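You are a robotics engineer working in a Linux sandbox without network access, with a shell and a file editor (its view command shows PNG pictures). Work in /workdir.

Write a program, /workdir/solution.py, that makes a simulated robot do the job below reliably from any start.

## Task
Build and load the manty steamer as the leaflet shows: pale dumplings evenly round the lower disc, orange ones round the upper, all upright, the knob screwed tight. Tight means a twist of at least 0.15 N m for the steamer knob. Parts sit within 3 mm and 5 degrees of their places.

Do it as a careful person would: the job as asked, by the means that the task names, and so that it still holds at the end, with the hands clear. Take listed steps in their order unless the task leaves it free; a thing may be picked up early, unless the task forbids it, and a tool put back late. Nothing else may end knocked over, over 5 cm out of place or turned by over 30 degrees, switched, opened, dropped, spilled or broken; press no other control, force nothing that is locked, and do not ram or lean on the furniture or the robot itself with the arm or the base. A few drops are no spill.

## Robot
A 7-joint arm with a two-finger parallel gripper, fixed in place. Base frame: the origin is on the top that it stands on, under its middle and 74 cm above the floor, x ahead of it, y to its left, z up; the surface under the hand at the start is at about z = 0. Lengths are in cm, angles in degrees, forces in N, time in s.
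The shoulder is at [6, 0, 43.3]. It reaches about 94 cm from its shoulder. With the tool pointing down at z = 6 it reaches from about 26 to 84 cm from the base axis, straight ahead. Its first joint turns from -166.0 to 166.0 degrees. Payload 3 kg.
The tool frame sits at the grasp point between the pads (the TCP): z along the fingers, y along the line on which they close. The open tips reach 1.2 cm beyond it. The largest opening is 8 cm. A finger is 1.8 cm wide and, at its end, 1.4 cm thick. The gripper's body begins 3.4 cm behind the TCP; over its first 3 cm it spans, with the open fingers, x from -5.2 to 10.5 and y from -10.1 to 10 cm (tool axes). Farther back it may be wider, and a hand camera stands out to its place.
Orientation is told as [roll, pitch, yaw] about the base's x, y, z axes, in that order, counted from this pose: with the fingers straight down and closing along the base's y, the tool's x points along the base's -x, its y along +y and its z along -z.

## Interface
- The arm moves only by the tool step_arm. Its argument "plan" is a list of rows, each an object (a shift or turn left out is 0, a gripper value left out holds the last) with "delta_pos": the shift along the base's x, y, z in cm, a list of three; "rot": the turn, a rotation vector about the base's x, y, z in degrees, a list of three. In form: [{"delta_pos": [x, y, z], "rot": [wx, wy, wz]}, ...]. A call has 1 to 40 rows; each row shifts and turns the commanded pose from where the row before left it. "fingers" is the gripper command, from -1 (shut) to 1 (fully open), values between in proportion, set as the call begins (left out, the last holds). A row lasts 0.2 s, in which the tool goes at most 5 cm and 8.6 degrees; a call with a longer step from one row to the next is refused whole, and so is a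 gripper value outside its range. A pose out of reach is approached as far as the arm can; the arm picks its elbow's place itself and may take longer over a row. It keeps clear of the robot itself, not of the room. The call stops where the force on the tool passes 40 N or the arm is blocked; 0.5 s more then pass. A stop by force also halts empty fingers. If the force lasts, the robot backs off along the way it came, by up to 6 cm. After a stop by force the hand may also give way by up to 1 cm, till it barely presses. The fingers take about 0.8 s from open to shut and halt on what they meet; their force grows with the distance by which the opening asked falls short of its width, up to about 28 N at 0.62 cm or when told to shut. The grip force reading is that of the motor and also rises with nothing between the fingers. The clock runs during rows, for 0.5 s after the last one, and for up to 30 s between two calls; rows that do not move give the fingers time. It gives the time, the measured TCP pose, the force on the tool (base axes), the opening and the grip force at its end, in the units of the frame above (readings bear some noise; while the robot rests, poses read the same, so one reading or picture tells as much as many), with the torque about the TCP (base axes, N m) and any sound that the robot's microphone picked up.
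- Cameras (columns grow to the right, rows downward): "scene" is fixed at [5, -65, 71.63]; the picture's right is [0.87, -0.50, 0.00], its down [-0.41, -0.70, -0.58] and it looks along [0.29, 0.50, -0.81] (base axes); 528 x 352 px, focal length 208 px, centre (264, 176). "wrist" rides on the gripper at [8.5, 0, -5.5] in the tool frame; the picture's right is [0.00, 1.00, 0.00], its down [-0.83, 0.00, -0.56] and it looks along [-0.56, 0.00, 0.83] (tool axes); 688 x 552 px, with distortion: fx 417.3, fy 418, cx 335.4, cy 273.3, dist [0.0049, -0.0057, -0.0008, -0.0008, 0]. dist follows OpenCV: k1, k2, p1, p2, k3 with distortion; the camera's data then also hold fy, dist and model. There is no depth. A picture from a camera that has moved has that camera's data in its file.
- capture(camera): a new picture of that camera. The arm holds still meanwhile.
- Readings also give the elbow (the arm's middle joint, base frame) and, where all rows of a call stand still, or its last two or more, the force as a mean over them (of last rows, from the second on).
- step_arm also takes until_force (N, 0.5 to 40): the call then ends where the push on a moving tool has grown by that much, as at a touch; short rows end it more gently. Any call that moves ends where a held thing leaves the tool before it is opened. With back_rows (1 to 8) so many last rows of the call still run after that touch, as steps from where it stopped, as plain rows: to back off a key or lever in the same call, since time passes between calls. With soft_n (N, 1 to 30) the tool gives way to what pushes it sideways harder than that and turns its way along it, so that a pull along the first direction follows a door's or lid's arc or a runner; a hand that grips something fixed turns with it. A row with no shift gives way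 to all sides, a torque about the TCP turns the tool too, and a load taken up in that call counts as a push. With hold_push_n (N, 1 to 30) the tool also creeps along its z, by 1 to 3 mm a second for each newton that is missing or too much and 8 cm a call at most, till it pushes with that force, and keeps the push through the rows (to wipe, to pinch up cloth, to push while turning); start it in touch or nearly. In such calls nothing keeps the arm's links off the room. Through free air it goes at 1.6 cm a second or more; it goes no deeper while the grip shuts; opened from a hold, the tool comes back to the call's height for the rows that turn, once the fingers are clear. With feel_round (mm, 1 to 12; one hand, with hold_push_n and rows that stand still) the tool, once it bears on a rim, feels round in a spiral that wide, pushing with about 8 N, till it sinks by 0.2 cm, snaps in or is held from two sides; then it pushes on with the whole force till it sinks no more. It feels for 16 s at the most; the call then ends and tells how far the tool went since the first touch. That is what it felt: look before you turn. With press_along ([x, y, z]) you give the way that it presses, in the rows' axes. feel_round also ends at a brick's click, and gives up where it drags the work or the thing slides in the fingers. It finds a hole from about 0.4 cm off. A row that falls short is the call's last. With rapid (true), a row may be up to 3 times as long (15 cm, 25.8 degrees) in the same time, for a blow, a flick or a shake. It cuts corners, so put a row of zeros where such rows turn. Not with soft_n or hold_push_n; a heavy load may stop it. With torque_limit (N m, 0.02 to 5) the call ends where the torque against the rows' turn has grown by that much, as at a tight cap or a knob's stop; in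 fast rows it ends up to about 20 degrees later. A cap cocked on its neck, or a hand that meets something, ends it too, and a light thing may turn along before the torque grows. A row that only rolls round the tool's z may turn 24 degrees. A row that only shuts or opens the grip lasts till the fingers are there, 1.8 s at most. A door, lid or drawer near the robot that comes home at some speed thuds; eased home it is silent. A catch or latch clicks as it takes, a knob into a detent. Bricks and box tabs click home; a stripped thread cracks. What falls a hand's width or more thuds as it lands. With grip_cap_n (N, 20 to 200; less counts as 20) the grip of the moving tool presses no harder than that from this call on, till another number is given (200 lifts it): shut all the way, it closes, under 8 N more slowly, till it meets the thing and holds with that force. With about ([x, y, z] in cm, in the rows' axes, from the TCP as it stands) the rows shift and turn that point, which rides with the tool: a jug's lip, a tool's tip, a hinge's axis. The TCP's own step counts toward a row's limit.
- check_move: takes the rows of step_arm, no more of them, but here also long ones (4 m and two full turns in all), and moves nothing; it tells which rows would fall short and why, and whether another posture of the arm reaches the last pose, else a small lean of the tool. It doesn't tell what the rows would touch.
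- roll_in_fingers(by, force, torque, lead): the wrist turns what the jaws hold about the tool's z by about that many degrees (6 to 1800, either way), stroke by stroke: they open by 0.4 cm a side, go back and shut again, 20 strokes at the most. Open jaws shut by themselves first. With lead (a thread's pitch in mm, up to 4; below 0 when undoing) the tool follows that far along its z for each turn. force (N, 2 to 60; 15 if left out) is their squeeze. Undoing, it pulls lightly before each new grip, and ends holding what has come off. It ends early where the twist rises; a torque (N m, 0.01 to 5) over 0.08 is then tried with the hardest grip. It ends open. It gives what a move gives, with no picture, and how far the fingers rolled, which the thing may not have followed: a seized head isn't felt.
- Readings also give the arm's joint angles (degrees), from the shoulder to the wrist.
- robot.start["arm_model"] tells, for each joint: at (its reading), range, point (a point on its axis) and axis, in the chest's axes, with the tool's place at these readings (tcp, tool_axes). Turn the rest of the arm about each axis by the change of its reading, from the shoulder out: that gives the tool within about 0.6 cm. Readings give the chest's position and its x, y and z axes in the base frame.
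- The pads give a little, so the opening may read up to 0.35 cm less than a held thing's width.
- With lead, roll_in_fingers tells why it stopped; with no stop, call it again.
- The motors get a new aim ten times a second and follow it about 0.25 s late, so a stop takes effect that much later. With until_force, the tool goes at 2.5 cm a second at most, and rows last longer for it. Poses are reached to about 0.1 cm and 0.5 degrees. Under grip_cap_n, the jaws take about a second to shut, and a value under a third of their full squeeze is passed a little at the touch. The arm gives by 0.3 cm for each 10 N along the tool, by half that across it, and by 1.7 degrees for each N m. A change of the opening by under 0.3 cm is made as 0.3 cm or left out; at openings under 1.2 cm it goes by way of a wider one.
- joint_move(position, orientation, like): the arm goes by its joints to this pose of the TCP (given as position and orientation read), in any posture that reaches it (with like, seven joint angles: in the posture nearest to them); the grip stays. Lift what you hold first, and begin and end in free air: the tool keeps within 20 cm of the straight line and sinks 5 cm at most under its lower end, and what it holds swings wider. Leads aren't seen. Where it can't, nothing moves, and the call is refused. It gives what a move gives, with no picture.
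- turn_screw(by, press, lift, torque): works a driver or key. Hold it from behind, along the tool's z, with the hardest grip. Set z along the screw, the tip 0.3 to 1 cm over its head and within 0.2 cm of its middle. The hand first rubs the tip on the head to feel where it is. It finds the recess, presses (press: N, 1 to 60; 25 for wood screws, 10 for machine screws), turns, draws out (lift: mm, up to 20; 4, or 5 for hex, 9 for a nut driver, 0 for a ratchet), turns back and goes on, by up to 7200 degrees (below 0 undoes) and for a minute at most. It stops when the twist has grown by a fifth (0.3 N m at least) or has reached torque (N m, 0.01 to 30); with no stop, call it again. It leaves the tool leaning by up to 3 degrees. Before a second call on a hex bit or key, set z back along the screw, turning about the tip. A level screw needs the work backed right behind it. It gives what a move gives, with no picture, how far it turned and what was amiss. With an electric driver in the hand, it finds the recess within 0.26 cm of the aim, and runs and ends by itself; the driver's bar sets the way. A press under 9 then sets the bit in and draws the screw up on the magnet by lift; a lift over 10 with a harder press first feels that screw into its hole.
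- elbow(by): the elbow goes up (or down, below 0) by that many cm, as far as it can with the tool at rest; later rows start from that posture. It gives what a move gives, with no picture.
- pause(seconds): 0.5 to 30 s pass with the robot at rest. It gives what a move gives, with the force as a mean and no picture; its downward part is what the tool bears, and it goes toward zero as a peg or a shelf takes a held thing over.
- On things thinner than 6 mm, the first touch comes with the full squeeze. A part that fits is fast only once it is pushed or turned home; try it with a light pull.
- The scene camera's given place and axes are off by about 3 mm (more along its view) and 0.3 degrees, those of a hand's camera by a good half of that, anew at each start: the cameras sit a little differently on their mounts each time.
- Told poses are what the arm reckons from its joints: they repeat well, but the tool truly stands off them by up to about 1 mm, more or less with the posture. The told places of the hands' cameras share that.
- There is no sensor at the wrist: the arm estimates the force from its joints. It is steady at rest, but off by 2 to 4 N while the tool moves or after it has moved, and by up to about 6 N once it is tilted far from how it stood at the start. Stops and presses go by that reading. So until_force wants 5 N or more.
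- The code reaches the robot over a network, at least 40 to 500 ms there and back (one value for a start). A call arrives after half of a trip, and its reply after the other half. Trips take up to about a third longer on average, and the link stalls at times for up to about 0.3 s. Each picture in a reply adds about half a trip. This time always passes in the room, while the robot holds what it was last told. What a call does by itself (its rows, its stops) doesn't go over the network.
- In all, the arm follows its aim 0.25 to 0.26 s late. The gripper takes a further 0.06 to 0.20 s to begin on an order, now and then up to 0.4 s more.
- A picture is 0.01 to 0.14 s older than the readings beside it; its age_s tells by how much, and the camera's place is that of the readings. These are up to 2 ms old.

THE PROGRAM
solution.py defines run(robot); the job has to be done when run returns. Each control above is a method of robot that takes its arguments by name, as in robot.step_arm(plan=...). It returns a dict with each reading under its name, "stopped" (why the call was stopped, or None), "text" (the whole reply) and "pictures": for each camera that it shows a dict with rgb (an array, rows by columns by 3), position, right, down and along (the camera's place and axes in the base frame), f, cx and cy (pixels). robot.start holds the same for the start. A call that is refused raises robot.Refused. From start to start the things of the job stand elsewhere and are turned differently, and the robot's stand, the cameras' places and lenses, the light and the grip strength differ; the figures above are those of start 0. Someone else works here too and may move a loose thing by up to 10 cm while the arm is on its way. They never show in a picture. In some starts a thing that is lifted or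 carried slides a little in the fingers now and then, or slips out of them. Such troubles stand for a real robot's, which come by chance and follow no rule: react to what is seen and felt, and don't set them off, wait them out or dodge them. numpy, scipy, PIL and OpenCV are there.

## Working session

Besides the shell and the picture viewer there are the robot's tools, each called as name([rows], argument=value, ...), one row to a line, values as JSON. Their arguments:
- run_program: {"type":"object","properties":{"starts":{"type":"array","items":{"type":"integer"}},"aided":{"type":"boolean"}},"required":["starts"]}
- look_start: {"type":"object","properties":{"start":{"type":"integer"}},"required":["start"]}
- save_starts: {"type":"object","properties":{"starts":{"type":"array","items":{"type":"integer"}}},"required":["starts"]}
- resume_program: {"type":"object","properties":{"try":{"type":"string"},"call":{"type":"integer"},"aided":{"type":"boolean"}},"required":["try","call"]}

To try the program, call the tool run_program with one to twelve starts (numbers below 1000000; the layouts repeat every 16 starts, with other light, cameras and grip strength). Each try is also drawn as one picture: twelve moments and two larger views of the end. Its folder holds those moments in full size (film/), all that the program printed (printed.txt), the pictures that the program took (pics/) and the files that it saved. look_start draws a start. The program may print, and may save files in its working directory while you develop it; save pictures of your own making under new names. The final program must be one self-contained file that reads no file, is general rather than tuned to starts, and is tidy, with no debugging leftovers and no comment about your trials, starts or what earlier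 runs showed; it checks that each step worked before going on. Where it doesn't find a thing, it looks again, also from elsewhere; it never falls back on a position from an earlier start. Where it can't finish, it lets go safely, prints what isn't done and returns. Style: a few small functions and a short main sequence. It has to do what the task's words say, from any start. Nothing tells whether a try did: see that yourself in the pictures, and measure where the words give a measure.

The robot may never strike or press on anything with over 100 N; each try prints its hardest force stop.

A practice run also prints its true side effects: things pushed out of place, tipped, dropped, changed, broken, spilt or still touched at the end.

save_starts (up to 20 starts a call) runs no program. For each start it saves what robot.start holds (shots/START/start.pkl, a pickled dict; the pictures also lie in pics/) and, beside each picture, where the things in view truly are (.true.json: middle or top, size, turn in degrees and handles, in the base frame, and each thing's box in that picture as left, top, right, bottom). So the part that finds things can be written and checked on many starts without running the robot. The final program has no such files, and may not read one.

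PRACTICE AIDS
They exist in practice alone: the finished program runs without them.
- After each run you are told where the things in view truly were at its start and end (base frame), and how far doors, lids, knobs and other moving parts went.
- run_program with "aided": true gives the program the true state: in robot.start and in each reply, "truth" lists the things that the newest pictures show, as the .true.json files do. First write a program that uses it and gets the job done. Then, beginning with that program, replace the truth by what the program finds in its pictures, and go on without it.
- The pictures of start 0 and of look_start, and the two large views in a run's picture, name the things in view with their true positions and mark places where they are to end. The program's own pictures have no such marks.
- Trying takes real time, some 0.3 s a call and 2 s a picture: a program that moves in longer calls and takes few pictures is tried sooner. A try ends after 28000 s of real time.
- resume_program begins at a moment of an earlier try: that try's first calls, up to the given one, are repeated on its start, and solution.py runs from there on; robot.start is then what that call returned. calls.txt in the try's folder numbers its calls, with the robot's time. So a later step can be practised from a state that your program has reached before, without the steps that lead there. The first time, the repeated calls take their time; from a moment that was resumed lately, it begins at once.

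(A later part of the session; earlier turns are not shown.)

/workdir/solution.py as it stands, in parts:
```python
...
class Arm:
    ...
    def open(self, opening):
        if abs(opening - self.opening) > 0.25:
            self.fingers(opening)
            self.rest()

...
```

```bash
cd /workdir && python - <<'E'
import glob,re,collections
for run in ('025','037'):
    C=collections.defaultdict(list)
    for f in glob.glob(f'runs/{run}_*/printed.txt'):
        for l in open(f):
            m=re.search(r'TRY (\w) (\w+) (\d) (.*)',l)
            if m: C[m[1],m[2]].append((int(m[3]),m[4]))
    for k in sorted(C): print(run,k,sum(e for e,_ in C[k]),len(C[k]))
    n=0
    for k in sorted(C):
        for e,s in C[k]:
            if e and n<26: n+=1; print('   ',k,s)
E
cat exp3.py | tail -14 | cut -c1-200; grep -l "for w in (4.75, 4.55)" runs/*/solution.py
```

```text
025 ('D', 'oran') 2 9
025 ('D', 'pale') 0 11
025 ('P', 'oran') 0 9
025 ('P', 'pale') 0 11
025 ('Q', 'oran') 2 9
025 ('Q', 'pale') 3 11
025 ('R', 'oran') 0 9
025 ('R', 'pale') 0 11
025 ('S', 'oran') 1 9
025 ('S', 'pale') 3 11
025 ('T', 'oran') 0 9
025 ('T', 'pale') 0 11
025 ('U', 'oran') 0 9
025 ('U', 'pale') 1 11
    ('D', 'oran') (5.14, 0.2) (4.59, 3.1) (4.92, 0.8) (4.85, 0.0) (4.29, 12.2)
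    ('D', 'oran') (5.14, 0.0) (4.22, 10.1)
    ('Q', 'oran') (5.12, 0.1) (4.84, 1.1) (4.85, 1.6) (3.97, 11.4)
    ('Q', 'oran') (5.18, 0.0) (4.85, 1.4) (4.96, 0.7) (4.18, 9.2)
    ('Q', 'pale') (5.18, 0.0) (4.91, 0.5) (4.9, 0.5) (4.48, 3.9) (4.44, 3.2) (4.7, 1.8) (4.7, 1.6)
    ('Q', 'pale') (5.22, 0.1) (4.92, 0.6) (4.92, 0.3) (4.33, 0.5)
    ('Q', 'pale') (5.14, 0.1) (4.88, 0.5) (4.88, 1.0) (4.11, 10.0)
    ('S', 'oran') (5.29, 0.0) (4.67, 16.1)
    ('S', 'pale') (5.27, 0.1) (4.83, 1.5) (4.37, 11.8)
    ('S', 'pale') (5.4, 0.1) (4.14, 9.0)
    ('S', 'pale') (5.25, 0.1) (4.81, 1.4) (4.11, 7.6)
    ('U', 'pale') (5.13, 1.0) (4.29, 7.7)
037 ('a', 'oran') 6 45
037 ('a', 'pale') 7 65
037 ('b', 'oran') 0 45
037 ('b', 'pale') 1 65
037 ('c', 'oran') 8 45
037 ('c', 'pale') 8 65
037 ('d', 'oran') 6 45
037 ('d', 'pale') 8 65
037 ('e', 'oran') 1 45
037 ('e', 'pale') 7 65
037 ('f', 'oran') 0 45
037 ('f', 'pale') 0 65
    ('a', 'oran') (5.21, 0.0) (4.94, 0.5) (4.94, 0.7) (4.13, 10.4) (6.24, 0.1)
    ('a', 'oran') (5.16, 0.1) (4.91, 1.4) (4.94, 1.9) (4.08, 10.0) (6.21, 0.2)
    ('a', 'oran') (5.21, 0.1) (4.93, 0.7) (4.93, 0.8) (4.26, 17.0) (6.17, 0.0)
    ('a', 'oran') (5.22, 0.0) (4.96, 0.3) (4.96, 0.5) (4.18, 11.4) (6.14, 0.1)
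    ('a', 'oran') (5.22, 0.0) (5.0, 2.0) (5.0, 1.3) (4.74, 1.8) (4.25, 10.8) (6.22, 0.1)
    ('a', 'oran') (5.22, 0.1) (4.4, 8.2) (6.18, 0.0)
    ('a', 'pale') (5.18, 0.0) (4.91, 0.1) (4.91, 1.3) (4.21, 0.2) (6.21, 0.1)
    ('a', 'pale') (5.24, 0.1) (4.97, 0.3) (4.97, 0.7) (4.29, 0.9) (6.18, 0.1)
    ('a', 'pale') (5.23, 0.1) (4.93, 0.6) (4.93, 0.8) (4.15, 13.7) (6.23, 0.1)
    ('a', 'pale') (5.25, 0.1) (5.0, 0.3) (5.0, 0.2) (4.4, 0.7) (6.22, 0.2)
    ('a', 'pale') (5.25, 0.0) (4.96, 0.4) (4.96, 0.0) (4.37, 0.4) (6.18, 0.1)
    ('a', 'pale') (5.22, 0.1) (4.96, 0.4) (4.96, 0.3) (4.14, 9.8) (6.22, 0.0)
    ('a', 'pale') (5.25, 0.0) (4.96, 0.2) (4.96, 0.1) (4.33, 0.4) (6.22, 0.2)
    ('b', 'pale') (5.14, 0.1) (4.74, 0.1) (4.29, 6.8) (6.25, 0.1)
    ('c', 'oran') (5.18, 0.0) (4.94, 1.2) (4.94, 0.8) (4.51, 2.9) (6.18, 0.1)
    ('c', 'oran') (5.2, 0.1) (4.91, 1.0) (4.91, 0.8) (4.22, 16.9) (6.21, 0.0)
    ('c', 'oran') (5.19, 0.0) (4.91, 0.4) (4.9, 0.6) (4.04, 11.2) (6.19, 0.0)
    ('c', 'oran') (5.18, 0.1) (4.92, 1.0) (4.92, 1.3) (4.22, 0.0) (6.22, 0.2)
    ('c', 'oran') (5.18, 0.0) (4.92, 0.8) (4.92, 1.1) (4.11, 9.5) (6.14, 0.0)
    ('c', 'oran') (5.22, 0.1) (4.96, 0.8) (4.96, 0.7) (4.14, 8.6) (6.25, 0.1)
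    ('c', 'oran') (5.22, 0.0) (4.96, 0.6) (4.96, 0.9) (4.14, 9.7) (6.25, 0.0)
    ('c', 'oran') (5.25, 0.0) (5.0, 0.5) (5.0, 0.5) (4.22, 10.1) (6.18, 0.1)
    ('c', 'pale') (5.16, 0.0) (4.89, 0.7) (4.89, 0.8) (4.02, 9.2) (6.16, 0.1)
    ('c', 'pale') (5.22, 0.0) (4.96, 1.0) (4.96, 0.8) (4.18, 9.7) (6.22, 0.1)
    ('c', 'pale') (5.18, 0.1) (4.33, 8.6) (6.18, 0.0)
    ('c', 'pale') (5.22, 0.1) (4.96, 1.3) (4.96, 0.4) (4.14, 9.4) (6.18, 0.1)
                arm.open(6.2)
                locate(arm.look(), thing); t0 = truth(thing.kind, thing.at)
                arm.fingers(w); arm.rest()
                grip = grip_point(thing, thing.at, tool)
                arm.go(grip + 2.5 * UP, tool, speed=2); arm.rest(); r = [rd()]
                arm.go(grip, tool, speed=0.5); r.append(rd()); arm.settle(grip, tool); arm.rest(); r.append(rd())
                arm.look(); t1 = truth(thing.kind, thing.at)
                arm.follow([grip + 3 * UP], [tool], speed=1); r.append(rd()); arm.rest(); r.append(rd())
                arm.look(); t2 = truth(thing.kind, thing.at)
                arm.follow([grip], [tool], speed=1); arm.open(6.2)
                log('TRY', w, thing.kind.name[:4], desc(route)[:4], *r, '\n      ', t1 - t0, t2 - t0)
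                arm.go(arm.tcp - HOVER * tool[:, 2], tool)
        except Setback as e:
            log('SETBACK', e); arm.open(6.2); arm.move(arm.tcp + 8 * UP)
runs/024_start2/solution.py
runs/024_start6/solution.py
```

```bash
cd /workdir && python - <<'E'
import glob,re,collections,numpy as np
C=collections.defaultdict(list)
for f in glob.glob('runs/037_*/printed.txt'):
    for l in open(f):
        m=re.search(r'TRY (\w) (\w+) (\d) (.*)',l)
        if m: C[m[1]].append((m[2],int(m[3]),[tuple(map(float,p)) for p in re.findall(r'\(([\d.]+), ([\d.]+)\)',m[4])]))
for k in 'bfd':
    print(k)
    for kind,e,r in C[k][::5]: print('  ',kind,e,r[:-1])
    ok=[r for _,e,r in C[k] if not e]
    print(' final', np.histogram([r[-2][0] for r in ok],bins=[4.4,4.6,4.7,4.8,4.9,5,5.1,5.2,5.5])[0])
E
grep -h -A1 TRY runs/024_*/printed.txt | cut -c1-200 | head -40
```

```text
b
   pale 0 [(5.18, 0.0), (5.18, 0.0), (5.18, 0.0), (5.18, 0.0), (5.18, 0.1)]
   pale 0 [(5.24, 0.1), (5.24, 0.1), (5.24, 0.0), (5.24, 0.1), (5.24, 0.0)]
   pale 0 [(5.21, 0.1), (5.21, 0.1), (5.21, 0.0), (5.21, 0.1), (5.21, 0.1)]
   pale 0 [(5.27, 0.0), (5.27, 0.1), (5.27, 0.2), (5.27, 0.0), (5.27, 0.2)]
   oran 0 [(5.27, 0.1), (5.27, 0.0), (5.27, 0.0), (5.27, 0.0), (5.27, 0.1)]
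   oran 0 [(5.21, 0.1), (5.21, 0.0), (5.21, 0.0), (5.21, 0.0), (5.21, 0.0)]
   oran 0 [(5.27, 0.1), (5.27, 0.0), (5.27, 0.0), (5.27, 0.1), (5.27, 0.1)]
   pale 0 [(5.2, 0.0), (5.2, 0.1), (5.2, 0.2), (5.2, 0.1), (5.2, 0.0)]
   pale 0 [(5.23, 0.2), (5.23, 0.1), (5.23, 0.1), (5.23, 0.0), (5.23, 0.1)]
   pale 0 [(5.24, 0.1), (5.24, 0.0), (5.24, 0.0), (5.24, 0.1), (5.24, 0.2)]
   pale 0 [(5.26, 0.1), (5.26, 0.0), (5.26, 0.1), (5.26, 0.0), (5.26, 0.0)]
   oran 0 [(5.12, 0.6), (4.71, 2.3), (4.94, 0.9), (4.69, 1.8), (4.68, 1.7)]
   oran 0 [(5.17, 0.2), (5.17, 0.0), (5.17, 0.0), (5.17, 0.0), (5.17, 0.1)]
   oran 0 [(5.16, 0.1), (5.15, 0.2), (5.15, 0.0), (5.15, 0.0), (5.15, 0.1)]
   pale 0 [(5.25, 0.0), (5.25, 0.1), (5.25, 0.1), (5.25, 0.1), (5.25, 0.0)]
   pale 0 [(5.25, 0.0), (5.25, 0.1), (5.25, 0.0), (5.25, 0.1), (5.25, 0.0)]
   pale 0 [(5.22, 0.2), (5.22, 0.1), (5.22, 0.1), (5.22, 0.0), (5.22, 0.0)]
   pale 0 [(5.18, 0.1), (5.18, 0.0), (5.18, 0.1), (5.18, 0.1), (5.18, 0.1)]
   pale 0 [(5.18, 0.1), (5.18, 0.0), (5.18, 0.1), (5.18, 0.1), (5.18, 0.1)]
   oran 0 [(5.18, 0.1), (5.18, 0.1), (5.18, 0.1), (5.18, 0.1), (5.18, 0.1)]
   oran 0 [(5.18, 0.0), (5.18, 0.2), (5.18, 0.0), (5.18, 0.0), (5.18, 0.1)]
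   oran 0 [(5.18, 0.1), (5.18, 0.2), (5.18, 0.0), (5.18, 0.1), (5.18, 0.1)]
 final [ 1  1  0  0  0  0 41 66]
f
   pale 0 [(5.32, 0.0), (5.32, 0.1), (5.32, 0.1), (5.32, 0.0), (5.32, 0.0)]
   pale 0 [(5.35, 0.1), (5.35, 0.1), (5.35, 0.0), (5.35, 0.0), (5.35, 0.0)]
   pale 0 [(5.37, 0.2), (5.37, 0.1), (5.37, 0.1), (5.37, 0.1), (5.37, 0.0)]
   pale 0 [(5.51, 0.0), (5.51, 0.1), (5.51, 0.0), (5.51, 0.0), (5.51, 0.0)]
   oran 0 [(5.37, 0.1), (5.37, 0.0), (5.37, 0.1), (5.37, 0.1), (5.37, 0.0)]
   oran 0 [(5.29, 0.0), (5.29, 0.0), (5.29, 0.0), (5.29, 0.0), (5.29, 0.0)]
   oran 0 [(5.37, 0.0), (5.37, 0.1), (5.37, 0.0), (5.37, 0.1), (5.37, 0.1)]
   pale 0 [(5.36, 0.1), (5.36, 0.1), (5.36, 0.0), (5.36, 0.1), (5.36, 0.0)]
   pale 0 [(5.34, 0.1), (5.34, 0.1), (5.34, 0.0), (5.34, 0.0), (5.34, 0.1)]
   pale 0 [(5.29, 0.0), (5.29, 0.0), (5.29, 0.1), (5.29, 0.1), (5.29, 0.0)]
   pale 0 [(5.36, 0.0), (5.36, 0.2), (5.36, 0.0), (5.36, 0.1), (5.36, 0.0)]
   oran 0 [(5.3, 0.0), (5.3, 0.1), (5.3, 0.0), (5.3, 0.1), (5.3, 0.0)]
   oran 0 [(5.3, 0.0), (5.3, 0.1), (5.3, 0.1), (5.3, 0.0), (5.3, 0.1)]
   oran 0 [(5.28, 0.0), (5.28, 0.2), (5.28, 0.0), (5.28, 0.1), (5.28, 0.1)]
   pale 0 [(5.33, 0.0), (5.33, 0.1), (5.33, 0.1), (5.33, 0.1), (5.33, 0.1)]
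   pale 0 [(5.33, 0.2), (5.33, 0.1), (5.33, 0.0), (5.33, 0.0), (5.33, 0.0)]
   pale 0 [(5.29, 0.1), (5.29, 0.1), (5.29, 0.1), (5.29, 0.1), (5.29, 0.0)]
   pale 0 [(5.48, 0.1), (5.48, 0.2), (5.48, 0.0), (5.48, 0.2), (5.48, 0.0)]
   pale 0 [(5.37, 0.0), (5.37, 0.0), (5.37, 0.0), (5.37, 0.0), (5.37, 0.1)]
   oran 0 [(5.29, 0.0), (5.29, 0.0), (5.29, 0.0), (5.29, 0.0), (5.29, 0.1)]
   oran 0 [(5.33, 0.1), (5.33, 0.0), (5.33, 0.0), (5.33, 0.0), (5.33, 0.1)]
   oran 0 [(5.22, 0.0), (5.22, 0.0), (5.22, 0.1), (5.22, 0.1), (5.22, 0.2)]
 final [  0   0   0   0   0   0   0 109]
d
   pale 1 [(5.32, 0.2), (5.05, 0.5), (5.05, 0.4), (4.21, 9.7)]
   pale 0 [(5.32, 0.0), (5.02, 0.2), (5.02, 0.0), (4.75, 0.9), (4.75, 0.7)]
   pale 0 [(5.37, 0.1), (5.05, 0.1), (5.05, 0.0), (4.78, 0.9), (4.78, 1.0)]
   pale 0 [(5.29, 0.0), (5.02, 0.2), (5.02, 0.0), (4.75, 1.1), (4.75, 1.2)]
   oran 0 [(5.32, 0.0), (5.05, 0.4), (5.05, 0.7), (4.78, 1.9), (4.78, 1.1)]
   oran 0 [(5.37, 0.0), (5.08, 0.0), (5.08, 0.0), (4.81, 1.4), (4.81, 0.6)]
   oran 0 [(5.37, 0.1), (5.08, 0.5), (5.08, 0.6), (4.83, 1.3), (4.83, 0.9)]
   pale 0 [(5.3, 0.1), (5.02, 0.4), (5.02, 0.5), (4.75, 1.4), (4.75, 1.6)]
   pale 0 [(5.28, 0.0), (5.01, 0.4), (4.99, 0.4), (4.73, 1.4), (4.73, 0.7)]
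   pale 0 [(5.37, 0.1), (5.07, 0.3), (5.07, 0.0), (4.8, 1.0), (4.78, 1.1)]
   pale 0 [(5.29, 0.0), (5.01, 1.0), (5.01, 0.9), (4.73, 0.6), (4.75, 1.2)]
   oran 0 [(5.3, 0.1), (5.03, 0.6), (5.03, 1.6), (4.77, 1.2), (4.77, 1.1)]
   oran 0 [(5.3, 0.1), (5.03, 0.5), (5.03, 0.8), (4.76, 1.3), (4.76, 1.1)]
   oran 0 [(5.28, 0.1), (5.01, 0.7), (5.01, 0.8), (4.75, 1.2), (4.75, 1.4)]
   pale 0 [(5.29, 0.0), (5.0, 0.6), (5.0, 0.8), (4.77, 1.1), (4.74, 1.0)]
   pale 0 [(5.29, 0.1), (5.0, 0.2), (5.0, 0.3), (4.77, 1.8), (4.74, 0.6)]
   pale 0 [(5.48, 0.1), (5.18, 0.0), (5.18, 0.0), (4.88, 0.9), (4.88, 0.6)]
   pale 0 [(5.37, 0.0), (5.07, 0.5), (5.07, 0.7), (4.81, 1.4), (4.81, 0.8)]
   pale 0 [(5.37, 0.1), (5.07, 0.1), (5.07, 0.0), (4.81, 1.2), (4.81, 1.4)]
   oran 0 [(5.33, 0.0), (5.03, 0.1), (5.03, 0.0), (4.77, 0.5), (4.77, 0.5)]
   oran 0 [(5.33, 0.2), (5.07, 0.6), (5.07, 0.8), (4.81, 1.2), (4.81, 0.6)]
   oran 1 [(5.33, 0.0), (5.03, 0.2), (5.03, 0.4), (4.14, 8.1)]
 final [ 0  2 73 20  1  0  0  0]
[59/19] TRY 4.75 pale t20  (4.81, 0.0, 1.0) (4.78, 0.6, 0.7) (4.78, 0.3, -1.0) (4.78, 0.7, -0.7) (4.78, 0.1, -1.4) 
       [0.1 0.  0.  0.  4. ] [0.1 0.  3.1 0.  4. ]
--
[77/22] TRY 4.55 pale t20  (4.59, 0.2, 0.8) (4.56, 1.6, 1.4) (4.56, 1.4, -0.2) (4.56, 1.6, -1.3) (4.56, 1.4, -1.2) 
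       [-0.1  0.2 -0.1  0.   1. ] [-0.1  0.   2.8  1.   1. ]
--
[98/25] TRY 4.75 pale t37  (4.75, 0.1, -0.2) (4.81, 1.4, 1.3) (4.78, 0.8, 0.8) (4.78, 0.8, -0.2) (4.78, 0.5, -0.2) 
       [ 0.   0.   0.1  0.  -5. ] [ 0.  0.  3.  0. -6.]
--
[116/28] TRY 4.55 pale t37  (4.59, 0.1, 0.3) (4.62, 1.8, 21.0) (4.59, 1.1, -0.2) (4.59, 1.4, -0.9) (4.59, 1.5, -0.9) 
       [ 0.1  0.2 -0.2  0.  -2. ] [ 0.1  0.2  2.9  0.  -1. ]
--
[137/31] TRY 4.75 pale t30  (4.78, 0.1, -0.6) (4.7, 0.4, 0.5) (4.7, 0.6, -1.4) (4.7, 1.0, -2.0) (4.7, 1.4, -1.9) 
       [-0.1  0.2  0.   0.  -4. ] [ 0.   0.1  2.9  0.  -4. ]
--
[155/34] TRY 4.55 pale t30  (4.59, 0.0, -0.1) (4.59, 0.0, -0.2) (4.62, 1.4, 0.4) (4.62, 1.1, -1.3) (4.62, 1.4, -1.3) 
       [-0.2  0.2 -0.1  0.  -1. ] [-0.1  0.1  2.9  0.  -1. ]
--
[181/38] TRY 4.75 oran t37  (4.7, 0.1, -1.0) (4.7, 0.0, 16.0) (4.64, 0.1, 39.4) (4.72, 0.0, 0.9) (4.72, 0.6, 1.2) 
       [ 0.2  0.1 -0.9  2.  -1. ] [-0.8 -0.5 -0.7  0.  -1. ]
--
[199/41] TRY 4.55 oran t37  (4.54, 0.1, -0.1) (4.56, 0.4, 11.8) (4.59, 0.8, 36.6) (4.54, 0.1, -0.8) (4.54, 0.1, -0.9) 
       [ 0.   0.1 -0.2  1.   0. ] [-0.8 -0.2  0.   0.   0. ]
--
[244/46] TRY 4.75 oran t37  (4.75, 0.0, 0.9) (4.81, 0.6, 2.2) (4.81, 0.6, 2.1) (4.81, 1.5, 0.6) (4.81, 0.9, 0.5) 
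       [0.  0.1 0.1 0.  2. ] [0.  0.1 3.  1.  1. ]
--
[61/19] TRY 4.75 pale t20  (4.88, 0.0, -1.0) (4.66, 0.9, 0.0) (4.66, 0.6, -1.8) (4.66, 1.0, -3.5) (4.66, 1.3, -3.5) 
       [-0.1  0.   0.   0.  -3. ] [-0.1  0.   3.   0.  -3. ]
--
[92/23] TRY 4.75 pale t37  (4.74, 0.0, -0.6) (4.77, 1.7, 0.6) (4.74, 0.2, -1.9) (4.74, 0.7, -1.6) (4.74, 0.8, -1.7) 
       [ 0.1 -0.1  0.1  0.  -4. ] [-0.1 -0.1  3.   0.  -4. ]
--
[110/26] TRY 4.55 pale t37  (4.55, 0.1, -3.2) (4.62, 3.1, 15.9) (4.48, 1.7, -2.2) (4.48, 2.4, -1.0) (4.48, 1.8, -1.0) 
       [-0.3  0.1  0.   0.  -1. ] [-0.2  0.   3.   0.  -1. ]
--
[131/29] TRY 4.75 pale t51  (4.74, 0.0, -1.8) (4.77, 1.7, 0.9) (4.74, 0.6, -3.4) (4.74, 0.6, -3.5) (4.74, 1.0, -3.4) 
       [ 0.1 -0.1  0.1  1.   3. ] [ 0.1 -0.1  3.1  1.   3. ]
--
[149/32] TRY 4.55 pale t51  (4.7, 0.1, 0.5) (4.48, 1.9, 24.0) (4.48, 1.5, -1.2) (4.48, 2.2, -1.3) (4.48, 2.1, -1.3) 
```

```bash
cd /workdir && grep -h EVENTS runs/037_*/printed.txt | cut -c1-80 | awk '{print $3,$NF}' | tr '\n' ';'; echo; python - <<'E'
import glob,re,collections,numpy as np
R=[]
for f in sorted(sum([glob.glob(f'runs/{r}_*/printed.txt') for r in ('042','043','045','047','049','053')],[])):
    T={int(l.split()[0]):float(l.split()[1]) for l in open(f.replace('printed','calls')) if l[0].isdigit()}
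    tilt=kind=None
    for l in open(f):
        m=re.search(r'\] route (pale|orange).* t(-?\d+) h',l)
        if m: kind,tilt=m[1],int(m[2])
        m=re.search(r'^\[(\d+)/.*(jaw|JAW EVENT) ([\d.]+) (.*)',l)
        if m:
            p=[tuple(map(float,p)) for p in re.findall(r'\(([\d.]+), ([\d.]+)\)',m[4])]
            n=int(m[1]); ev=m[2]!='jaw'
            k=n-(3 if ev else 1)
            R.append(dict(run=f.split('/')[1],kind=kind,tilt=tilt,ev=ev,w0=float(m[3]),p=p,dt=[round(T[i]-T[i-1],1) for i in range(k-3,k+2)]))
print(len(R),sum(r['ev'] for r in R))
def tab(name,key):
    C=collections.defaultdict(list)
    for r in R: C[key(r)].append(r['ev'])
    print(name,' '.join(f'{k}:{sum(v)}/{len(v)}' for k,v in sorted(C.items())))
tab('run',lambda r:r['run'][:3]); tab('kind',lambda r:r['kind']); tab('tilt',lambda r:r['tilt']); tab('w1',lambda r:round(r['p'][0][0]/.03)*3); tab('f1',lambda r:round(np.mean([x[1] for x in r['p'][:2]])/.3)*3)
tab('start',lambda r:int(r['run'].split('start')[1]))
for r in R:
    if r['ev'] and r['run'][:3]=='053': print(r['run'],r['kind'],r['tilt'],r['dt'],r['p'][-1])
for r in [r for r in R if not r['ev'] and r['run'][:3]=='053'][::6]: print('ok',r['run'],r['kind'],r['tilt'],r['dt'],r['p'][-2:])
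E
```

```text
pale 0;pale 0;pale 1;pale 0;orange 2;orange 2;orange 0;pale 1;pale 1;pale 2;pale 4;orange 3;orange 1;orange 1;pale 5;pale 1;pale 4;pale 6;pale 6;orange 6;orange 3;orange 3;
643 41
run 042:3/124 043:4/135 047:7/133 049:7/147 053:20/104
kind orange:21/340 pale:20/303
tilt -35:0/4 -28:5/62 -20:1/58 -10:13/221 0:2/52 10:11/124 20:2/39 30:2/22 37:1/43 44:3/14 51:1/4
w1 495:0/1 498:2/68 501:22/272 504:1/124 507:7/134 510:7/29 513:2/9 516:0/5 519:0/1
f1 0:7/149 3:13/191 6:11/174 9:7/86 12:3/36 15:0/6 18:0/1
start 0:0/11 1:0/11 2:0/12 3:0/13 4:1/15 5:0/11 6:0/12 7:1/14 8:1/13 9:3/11 10:1/13 11:0/22 12:0/21 13:0/11 14:0/12 15:0/11 16:1/12 18:0/23 19:0/10 20:0/13 21:0/10 22:0/11 23:0/10 24:1/11 25:0/13 27:1/12 29:1/14 32:0/10 33:0/10 34:0/11 35:1/11 36:0/10 37:1/13 38:2/15 39:1/12 40:0/12 41:1/13 42:1/13 43:2/13 44:1/11 45:0/10 46:0/13 47:0/10 218:0/14 430:3/17 544:1/15 657:8/20 770:3/17 883:5/16 996:0/5
053_start430 pale -28 [1.0, 1.3, 0.8, 0.7, 1.1] (4.14, 8.6)
053_start430 pale -20 [1.1, 1.2, 0.8, 0.8, 1.0] (4.18, 9.4)
053_start430 orange 10 [1.3, 0.8, 0.8, 0.9, 1.2] (4.21, 8.4)
053_start544 orange -10 [1.0, 1.4, 0.9, 0.8, 1.1] (4.41, 1.0)
053_start657 pale -10 [1.1, 1.5, 1.0, 1.0, 1.2] (4.22, 9.0)
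053_start657 pale 37 [1.2, 1.4, 1.0, 1.0, 1.3] (4.16, 7.6)
053_start657 pale 44 [1.2, 1.5, 1.0, 1.0, 1.3] (4.29, 9.4)
053_start657 pale 44 [1.2, 1.5, 1.0, 1.0, 1.2] (4.32, 9.6)
053_start657 pale 44 [1.2, 1.7, 0.9, 1.1, 1.4] (4.22, 9.0)
053_start657 pale -28 [1.2, 1.5, 1.0, 1.0, 1.2] (4.19, 8.9)
053_start657 orange 10 [1.4, 1.5, 1.0, 0.9, 1.4] (4.26, 0.5)
053_start657 orange 20 [1.2, 1.5, 1.0, 1.0, 1.2] (4.26, 8.5)
053_start770 pale -10 [1.2, 1.4, 1.0, 0.9, 1.2] (4.2, 8.2)
053_start770 pale -10 [1.2, 1.4, 0.9, 1.0, 1.2] (4.56, 2.4)
053_start770 pale -28 [1.1, 1.5, 1.0, 0.9, 1.2] (4.25, 8.4)
053_start883 pale -28 [0.9, 1.3, 0.8, 0.7, 1.1] (4.18, 9.4)
053_start883 orange 10 [0.9, 1.3, 0.7, 0.8, 0.9] (4.46, 15.9)
053_start883 orange -10 [1.0, 1.3, 0.7, 0.8, 0.8] (4.62, 3.4)
053_start883 orange -10 [1.2, 1.2, 0.8, 0.8, 0.9] (4.4, 1.6)
053_start883 orange 10 [0.9, 1.3, 0.7, 0.8, 1.0] (4.16, 8.0)
ok 053_start218 pale 44 [0.8, 0.9, 1.3, 0.9, 0.8] [(4.79, 0.2), (4.79, 0.9)]
ok 053_start218 orange -20 [0.8, 0.8, 1.0, 0.8, 0.8] [(4.64, 2.2), (4.64, 1.5)]
ok 053_start218 orange 10 [1.0, 0.8, 1.1, 0.8, 0.9] [(4.79, 1.4), (4.79, 1.1)]
ok 053_start430 pale -20 [0.8, 0.7, 1.1, 0.7, 0.8] [(4.68, 2.0), (4.64, 1.5)]
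ok 053_start430 orange 10 [0.8, 0.8, 1.0, 0.7, 1.3] [(4.61, 2.9), (4.9, 1.1)]
ok 053_start544 pale -10 [0.9, 0.9, 1.2, 1.0, 0.9] [(4.72, 1.7), (4.72, 1.1)]
ok 053_start544 orange 10 [0.9, 0.8, 1.2, 0.8, 0.8] [(4.76, 1.0), (4.76, 0.9)]
ok 053_start657 pale -10 [1.0, 1.0, 1.4, 0.9, 1.0] [(4.8, 0.8), (4.8, 1.5)]
ok 053_start657 orange 10 [1.0, 1.0, 1.0, 0.6, 1.0] [(4.77, 1.1), (4.74, 0.5)]
ok 053_start770 pale -10 [1.1, 1.2, 1.3, 0.9, 1.0] [(4.75, 1.3), (4.75, 0.7)]
ok 053_start770 pale -28 [0.9, 1.0, 1.3, 1.0, 1.0] [(4.75, 1.2), (4.75, 1.2)]
ok 053_start770 orange 10 [1.0, 0.9, 1.3, 0.9, 0.9] [(4.68, 1.6), (4.82, 0.8)]
ok 053_start883 pale 37 [0.7, 0.8, 1.2, 0.8, 0.7] [(4.76, 1.1), (4.74, 1.1)]
ok 053_start883 orange 20 [0.8, 0.7, 1.3, 0.7, 0.8] [(4.88, 1.2), (4.88, 1.7)]
```

```bash
cd /workdir && ls && wc -l src/*.py && cmp solution.py final_a.py && cat src/a_head.py src/c_arm.py
```

```text
d1.txt
d2.txt
dev.py
dry.py
dry2.py
dry_a.txt
ed.py
exp0.py
exp1.py
exp10.py
exp11.py
exp12.py
exp13.py
exp2.py
exp3.py
exp4.py
exp5.py
exp6.py
exp7.py
exp8.py
exp9.py
final_a.py
kin.py
lg.sh
lib0.py
mk.sh
mont.py
o1.txt
o2.txt
pics
probe_rows.pkl
runs
rv.py
shots
sm.py
solution.py
src
src_022
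src_038
src_044
src_049
src_051
st.py
start0
t1.py
t10.py
t11.py
t12.py
t13.py
t14.py
t15.py
t16.py
t17.py
t18.py
t19.py
t2.py
t20.py
t21.py
t22.py
t23.py
t24.py
t25.py
t26.py
t27.py
t28.py
t29.py
t3.py
t30.py
t31.py
t32.py
t33.py
t4.py
t40.py
t41.py
t42.py
t43.py
t44.py
t45.py
t46.py
t47.py
t48.py
t49.py
t5.py
t50.py
t51.py
t52.py
t53.py
t54.py
t55.py
t6.py
t7.py
t8.py
t9.py
v
  140 src/a_head.py
  198 src/b_vision.py
  151 src/c_arm.py
  251 src/d_plan.py
  130 src/e_find.py
  356 src/f_job.py
   56 src/z_dev.py
 1282 total
"""Build and load the manty steamer: disc, pale dumplings, disc, orange dumplings, knob.

The parts are found in pictures of the wrist camera, and each is sighted again from close by before it is gripped.
A step that fails its check raises Setback; the hand then withdraws and the table is looked over anew.
Lengths are in cm and angles in degrees, in the robot's base frame unless said otherwise.
"""
from copy import copy
from dataclasses import dataclass, replace
from itertools import islice

import cv2
import numpy as np
from scipy.ndimage import binary_opening, distance_transform_edt
from scipy.optimize import least_squares
from scipy.spatial import Delaunay
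from scipy.spatial.transform import Rotation, Slerp

UP = np.array([0.0, 0.0, 1.0])
DOWN = np.diag([-1.0, 1.0, -1.0])  # the tool's axes at orientation zero


# ---------------------------------------------------------------- the parts

@dataclass(eq=False)
class Kind:
    """A round part. Colours are told as the logarithms of green, red/green and green/blue."""
    name: str
    count: int
    profile: list  # (radius, height) of the circles that span its outline
    solids: list  # (inner radius, outer radius, height) of the tubes that the hand has to miss
    contrast: tuple  # the mix of colours in which it is brighter than its surroundings
    colours: tuple  # the lowest and highest colours inside its outline
    grip_height: float = 0.0
    opening: float = 0.0  # of the fingers, to pass over it
    soft: bool = False
    lean: float = 0.0  # how far it has tipped over
    toward: float = 0.0  # the bearing that its top has tipped to

    @property
    def radius(self):
        return max(self.profile)[0]


@dataclass(eq=False)
class Thing:
    kind: Kind
    at: np.ndarray  # the middle of its foot
    fixed: bool = False  # it has its place on the steamer for good
    short: float = 0.0  # how far the fingers stop short of their usual grip on it
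    nod: float = 0.0  # how far it is to be tipped toward upright while it is carried


STEEL = (3.9, -0.2, -0.2), (6.0, 0.28, 0.3)
STAND = Kind("stand", 1, [(8.03, 0.8)], [(0, 8.0, 0.8), (0, 0.5, 14.8)], (0, -1, 0), STEEL)
DISC = Kind("disc", 2, [(10.0, 0.1), (10.0, 1.2)], [(9.6, 10.0, 1.2), (0, 1.3, 5.6)], (0, -1, 0), STEEL,
            4.5, 5.0)
PALE = Kind("pale dumpling", 5, [(2.1, 0.1), (2.53, 0.6), (2.57, 1.1), (2.33, 1.95), (1.75, 2.7), (0.65, 3.7)],
            [(0, 2.55, 2.0), (0, 1.6, 3.7)], (0.7, -2, 0), ((4.3, -0.2, -0.15), (6.0, 0.25, 0.45)), 1.5, 6.2, True)
ORANGE = Kind("orange dumpling", 5, [(2.15, 0.2), (2.45, 0.5), (2.54, 1.2), (2.45, 2.1), (1.95, 2.8), (1.0, 3.2)],
              [(0, 2.55, 3.2)], (0, 0, 1), ((3.0, -0.05, 0.55), (6.0, 0.9, 2.0)), 1.5, 6.2, True)
KNOB = Kind("knob", 1, [(1.2, 0.0), (1.87, 2.0), (1.87, 3.3), (1.55, 3.7)], [(0, 1.9, 3.7)], (-0.4, -1, 0),
            ((0.0, -0.2, -0.3), (4.9, 0.25, 0.3)), 3.0, 5.6)
KINDS = STAND, DISC, KNOB, ORANGE, PALE
KNOB_POSES = [KNOB, replace(KNOB, grip_height=3.3, lean=180)] + [
    replace(KNOB, grip_height=2.7, opening=6.0, lean=lean, toward=toward)
    for lean in (71, 90) for toward in range(0, 360, 15)]

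BOARD_TOP = 1.2
SEATS = 2.2, 7.8, 13.4  # where the lower disc, the upper disc and the knob rest on the rod
ROD_TOP = 14.8
OVER_ROD = 17.6  # a part carried at this level clears the rod even if it slides to the fingertips
DISC_FLOOR = 0.35
HOLE_RINGS = np.array([2.536, 3.894, 5.263, 6.624, 7.989, 9.078])  # radii of a disc's perforations
RING = 6.2  # radius of the circle of dumplings on the leaflet
BRIM = 5.33  # the opening at which the fingers stand just off a dumpling
SLACK = 0.17  # a dumpling that is farther from its slot is set again
KNOB_WAIST = 2.2  # a tipped knob's place is the spot under this point of its axis
RIGHTING = 75  # how far a tipped knob is turned back in one go
KNOB_SLIDE = 0.72  # how far the knob goes down the rod before its thread bites
PITCH = 1.25  # of the thread, in mm
STROKE = 100  # how far the knob is turned with one grip
TWIST = 0.25  # N m, at which the knob counts as seated
REACH = 105.0  # no part lies farther from the robot


def polar(radius, angle, z=0.0):
    radius, angle, z = np.broadcast_arrays(radius, np.radians(angle), z)
    return np.stack([radius * np.cos(angle), radius * np.sin(angle), z], -1)


def bearing(v):
    return np.degrees(np.arctan2(v[..., 1], v[..., 0]))


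def span(v):
    """The level length of a vector."""
    return np.hypot(v[..., 0], v[..., 1])


def wrap(angle):
    return (angle + 180) % 360 - 180


def turn(vector):
    return Rotation.from_rotvec(vector, degrees=True).as_matrix()


def attitude(heading, tilt):
    """Tool axes for a grip whose fingers close along a level line; a positive tilt raises the camera."""
    angles = np.stack(np.broadcast_arrays(heading, tilt), -1)
    return Rotation.from_euler("ZY", angles, degrees=True).as_matrix() @ DOWN


def circles(profile, step):
    return np.concatenate([polar(radius, np.arange(0, 360, step), z) for radius, z in profile])


def between(rows, marks, where):
    """What lies at some places between rows of numbers that stand at these marks."""
    return np.transpose([np.interp(where, marks, column) for column in np.transpose(rows)])


def spread(corners, count):
    """So many points at even level distances along a broken line."""
    marks = np.r_[0, np.cumsum(span(np.diff(corners, axis=0)) + 1e-6)]
    return between(corners, marks, np.linspace(0, marks[-1], count))


def level_grid(middle, reach, step):
    steps = step * np.arange(-int(reach / step), int(reach / step) + 1)
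    return middle + np.stack(np.meshgrid(steps, steps, 0.0), -1)[:, :, 0]


def finger_points(opening):
    """Points round both fingers, in tool axes."""
    sections = [(1.2, 1.4), (0.2, 1.4), (-0.8, 1.5), (-2.1, 2.1), (-3.4, 2.7)]
    return np.array([[x, side * (opening / 2 + y), z] for side in (-1, 1) for z, thickness in sections
                     for x in (-0.9, 0.0, 0.9) for y in np.linspace(0, thickness, 4)])


# ---------------------------------------------------------------- the arm

class Setback(Exception):
    """A step did not go as planned."""


class Kinematics:
    """The arm's model; every method takes a batch of postures or poses."""

    def __init__(self, start):
        model = start["arm_model"]
        self.at = np.array(model["at"])
        self.axes = np.array(model["axis"]) / np.linalg.norm(model["axis"], axis=1, keepdims=True)
        self.points = np.array(model["point"] + [model["tcp"]]) + start["chest position"]
        self.tool = Rotation.from_matrix(np.transpose(model["tool_axes"])).as_matrix()
        self.low, self.high = np.transpose(model["range"])
        self.shoulder = self.points[0]

    def forward(self, q):
        """The joints' points followed by the TCP, the joints' axes, and the tool's axes."""
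        frame = np.broadcast_to(np.eye(3), (len(q), 3, 3))
        points, axes = [np.broadcast_to(self.shoulder, (len(q), 3))], []
        for j in range(7):
            axes.append(frame @ self.axes[j])
            frame = frame @ turn((q[:, j, None] - self.at[j]) * self.axes[j])
            points.append(points[-1] + frame @ (self.points[j + 1] - self.points[j]))
        return np.stack(points, 1), np.stack(axes, 1), frame @ self.tool

    def solve(self, tcp, tool, q, rounds, elbow_up=0.0):
        """Postures near q for these poses, and whether they reach them."""
        for left in range(rounds, -1, -1):
            points, axes, now = self.forward(q)
            error = np.c_[(tcp - points[:, 7]) / 30, Rotation.from_matrix(tool @ now.swapaxes(1, 2)).as_rotvec()]
            if not left:
                return q, np.linalg.norm(error, axis=1) < 0.003
            effect = np.concatenate([np.cross(axes, points[:, 7:] - points[:, :7]) / 30, axes], 2)
            used = (2 * q - self.low - self.high) / (self.high - self.low)
            step = -(0.15 * used ** 9 + elbow_up * used * [0, 0, 0.3, 0, 0.05, 0, 0]) * (left > 4)
            damping = (3e-4 + 0.05 * (error ** 2).sum(1))[:, None, None] * np.eye(6)
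            rest = error[..., None] - effect.swapaxes(1, 2) @ step[..., None]
            step = step + (effect @ np.linalg.solve(effect.swapaxes(1, 2) @ effect + damping, rest))[..., 0]
            step /= np.maximum(1, np.abs(step).max(1, keepdims=True) / 0.4)
            q = np.clip(q + np.degrees(step), self.low + 2, self.high - 2)

    def posture(self, tcp, tool):
        """Postures with the elbow up for these poses, and whether they reach them."""
        q = np.tile([0.0, 25, 0, 115, 0, 35, 0], (len(tool), 1))
        q[:, 0] = bearing(tcp - 20 * tool[:, :, 2] - self.shoulder)
        q[:, 6] = wrap(q[:, 0] - bearing(tool[:, :, 1]) + 135) - 45
        return self.solve(tcp, tool, q, 35, elbow_up=1.0)

    def margin(self, q):
        return np.minimum(q - self.low, self.high - q).min(-1)


def rows_through(tcps, turns):
    rots = (turns[1:] * turns[:-1].inv()).as_rotvec(degrees=True)
    return [{"delta_pos": shift.tolist(), "rot": rot.tolist()} for shift, rot in zip(np.diff(tcps, axis=0), rots)]


class Arm:
    """The robot's controls, in absolute poses."""

    def __init__(self, robot):
        self.robot, self.model = robot, Kinematics(robot.start)
        self.mount = np.zeros(6)
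        self.load, self.trail = None, []  # the thing in the fingers, and the poses since it was gripped
        self.note(robot.start)

    def note(self, reply):
        """Take in a reply's readings; tells why the call was stopped, if it was."""
        self.reply, self.tcp, self.opening = reply, np.array(reply["position"]), reply["gripper_width"]
        self.tool = Rotation.from_euler("xyz", reply["orientation"], degrees=True).as_matrix() @ DOWN
        self.q = np.array(reply["joint angles"])
        return reply["stopped"]

    def follow(self, tcps, tools, speed=3.5, **options):
        """Glide through these poses at up to so many cm a row; tells how many of them it has left behind."""
        way = np.vstack([self.tcp, tcps])
        turns = Rotation.from_matrix(np.concatenate([[self.tool], tools]))
        rows = np.maximum(np.linalg.norm(np.diff(way, axis=0), axis=1) / speed,
                          np.degrees((turns[1:] * turns[:-1].inv()).magnitude()) / 7.5)
        marks = np.r_[0, np.cumsum(rows + 1e-6)]
        halts = np.linspace(0, marks[-1], int(marks[-1] / 24) + 2)  # one call each, eased in and out
        for begin, end in zip(halts, halts[1:]):
            s = np.linspace(0, 1, int(1.5 * (end - begin)) + 4)
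            s = np.clip(begin + (end - begin) * s * s * (3 - 2 * s), 0, marks[-1])
            plan = rows_through(between(way, marks, s), Slerp(marks, turns)(s))
            if self.note(self.robot.step_arm(plan=plan, **options)):
                break
        twists = (turns * Rotation.from_matrix(self.tool.T)).magnitude()
        behind = np.argmin(np.linalg.norm(way - self.tcp, axis=1) + 5 * twists)
        self.trail += list(zip(way, turns.as_matrix()))[:behind + 1]
        return behind

    def move(self, tcp, **options):
        self.follow([tcp], [self.tool], **options)

    def go(self, tcps, tools, **options):
        """Like follow, for a way that has to be gone to its end. A lightly held load may pass for lost."""
        tcps, tools = np.reshape(tcps, (-1, 3)), np.reshape(tools, (-1, 3, 3))
        for _ in range(8):
            behind = min(self.follow(tcps, tools, **options), len(tcps) - 1)
            stopped = self.reply["stopped"]
            if not (stopped and "left the tool" in stopped and self.holds()):
                break
            tcps, tools = tcps[behind:], tools[behind:]
        if stopped or np.linalg.norm(self.tcp - tcps[-1]) > 1.0:
            raise Setback(stopped or "the arm fell short")

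    def can_go(self, tcps, tools):
        plan = rows_through(np.vstack([self.tcp, tcps]), Rotation.from_matrix(np.concatenate([[self.tool], tools])))
        return "fall short" not in self.robot.check_move(plan=plan)["text"]

    def settle(self, tcp, tool):
        """Take out what a move has left of the way to a pose."""
        for _ in range(3):
            if np.linalg.norm(tcp - self.tcp) < 0.04 and np.abs(tool - self.tool).max() < 0.004:
                break
            self.go(tcp, tool, speed=1.0)

    def swing(self, tcp, tool):
        """Go by the joints to a pose high over the table, with the elbow up."""
        orientation = Rotation.from_matrix(tool @ DOWN).as_euler("xyz", degrees=True).tolist()
        like = self.model.posture(tcp, tool[None])[0][0].tolist()
        if self.note(self.robot.joint_move(position=tcp.tolist(), orientation=orientation, like=like)):
            raise Setback(self.reply["stopped"])

    def fingers(self, opening, cap=20):
        self.note(self.robot.step_arm(plan=[{}], fingers=opening / 4 - 1, grip_cap_n=cap))

    def rest(self):
        self.note(self.robot.step_arm(plan=[{}]))
        return self.reply

    def holds(self):
        """Whether the load is between the fingers."""
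        if self.load and self.load.kind.soft:
            return np.mean([self.rest()["grasp_force"] for _ in range(6)]) > 0.22
        return bool(self.load) and self.rest()["gripper_width"] > 1.5

    def open(self, opening):
        if abs(opening - self.opening) > 0.25:
            self.fingers(opening)
            self.rest()

    def look(self):
        picture = self.robot.capture(camera="wrist")["pictures"]["wrist"]
        return View(picture, self.tcp, self.tool, self.opening, self.mount)
```

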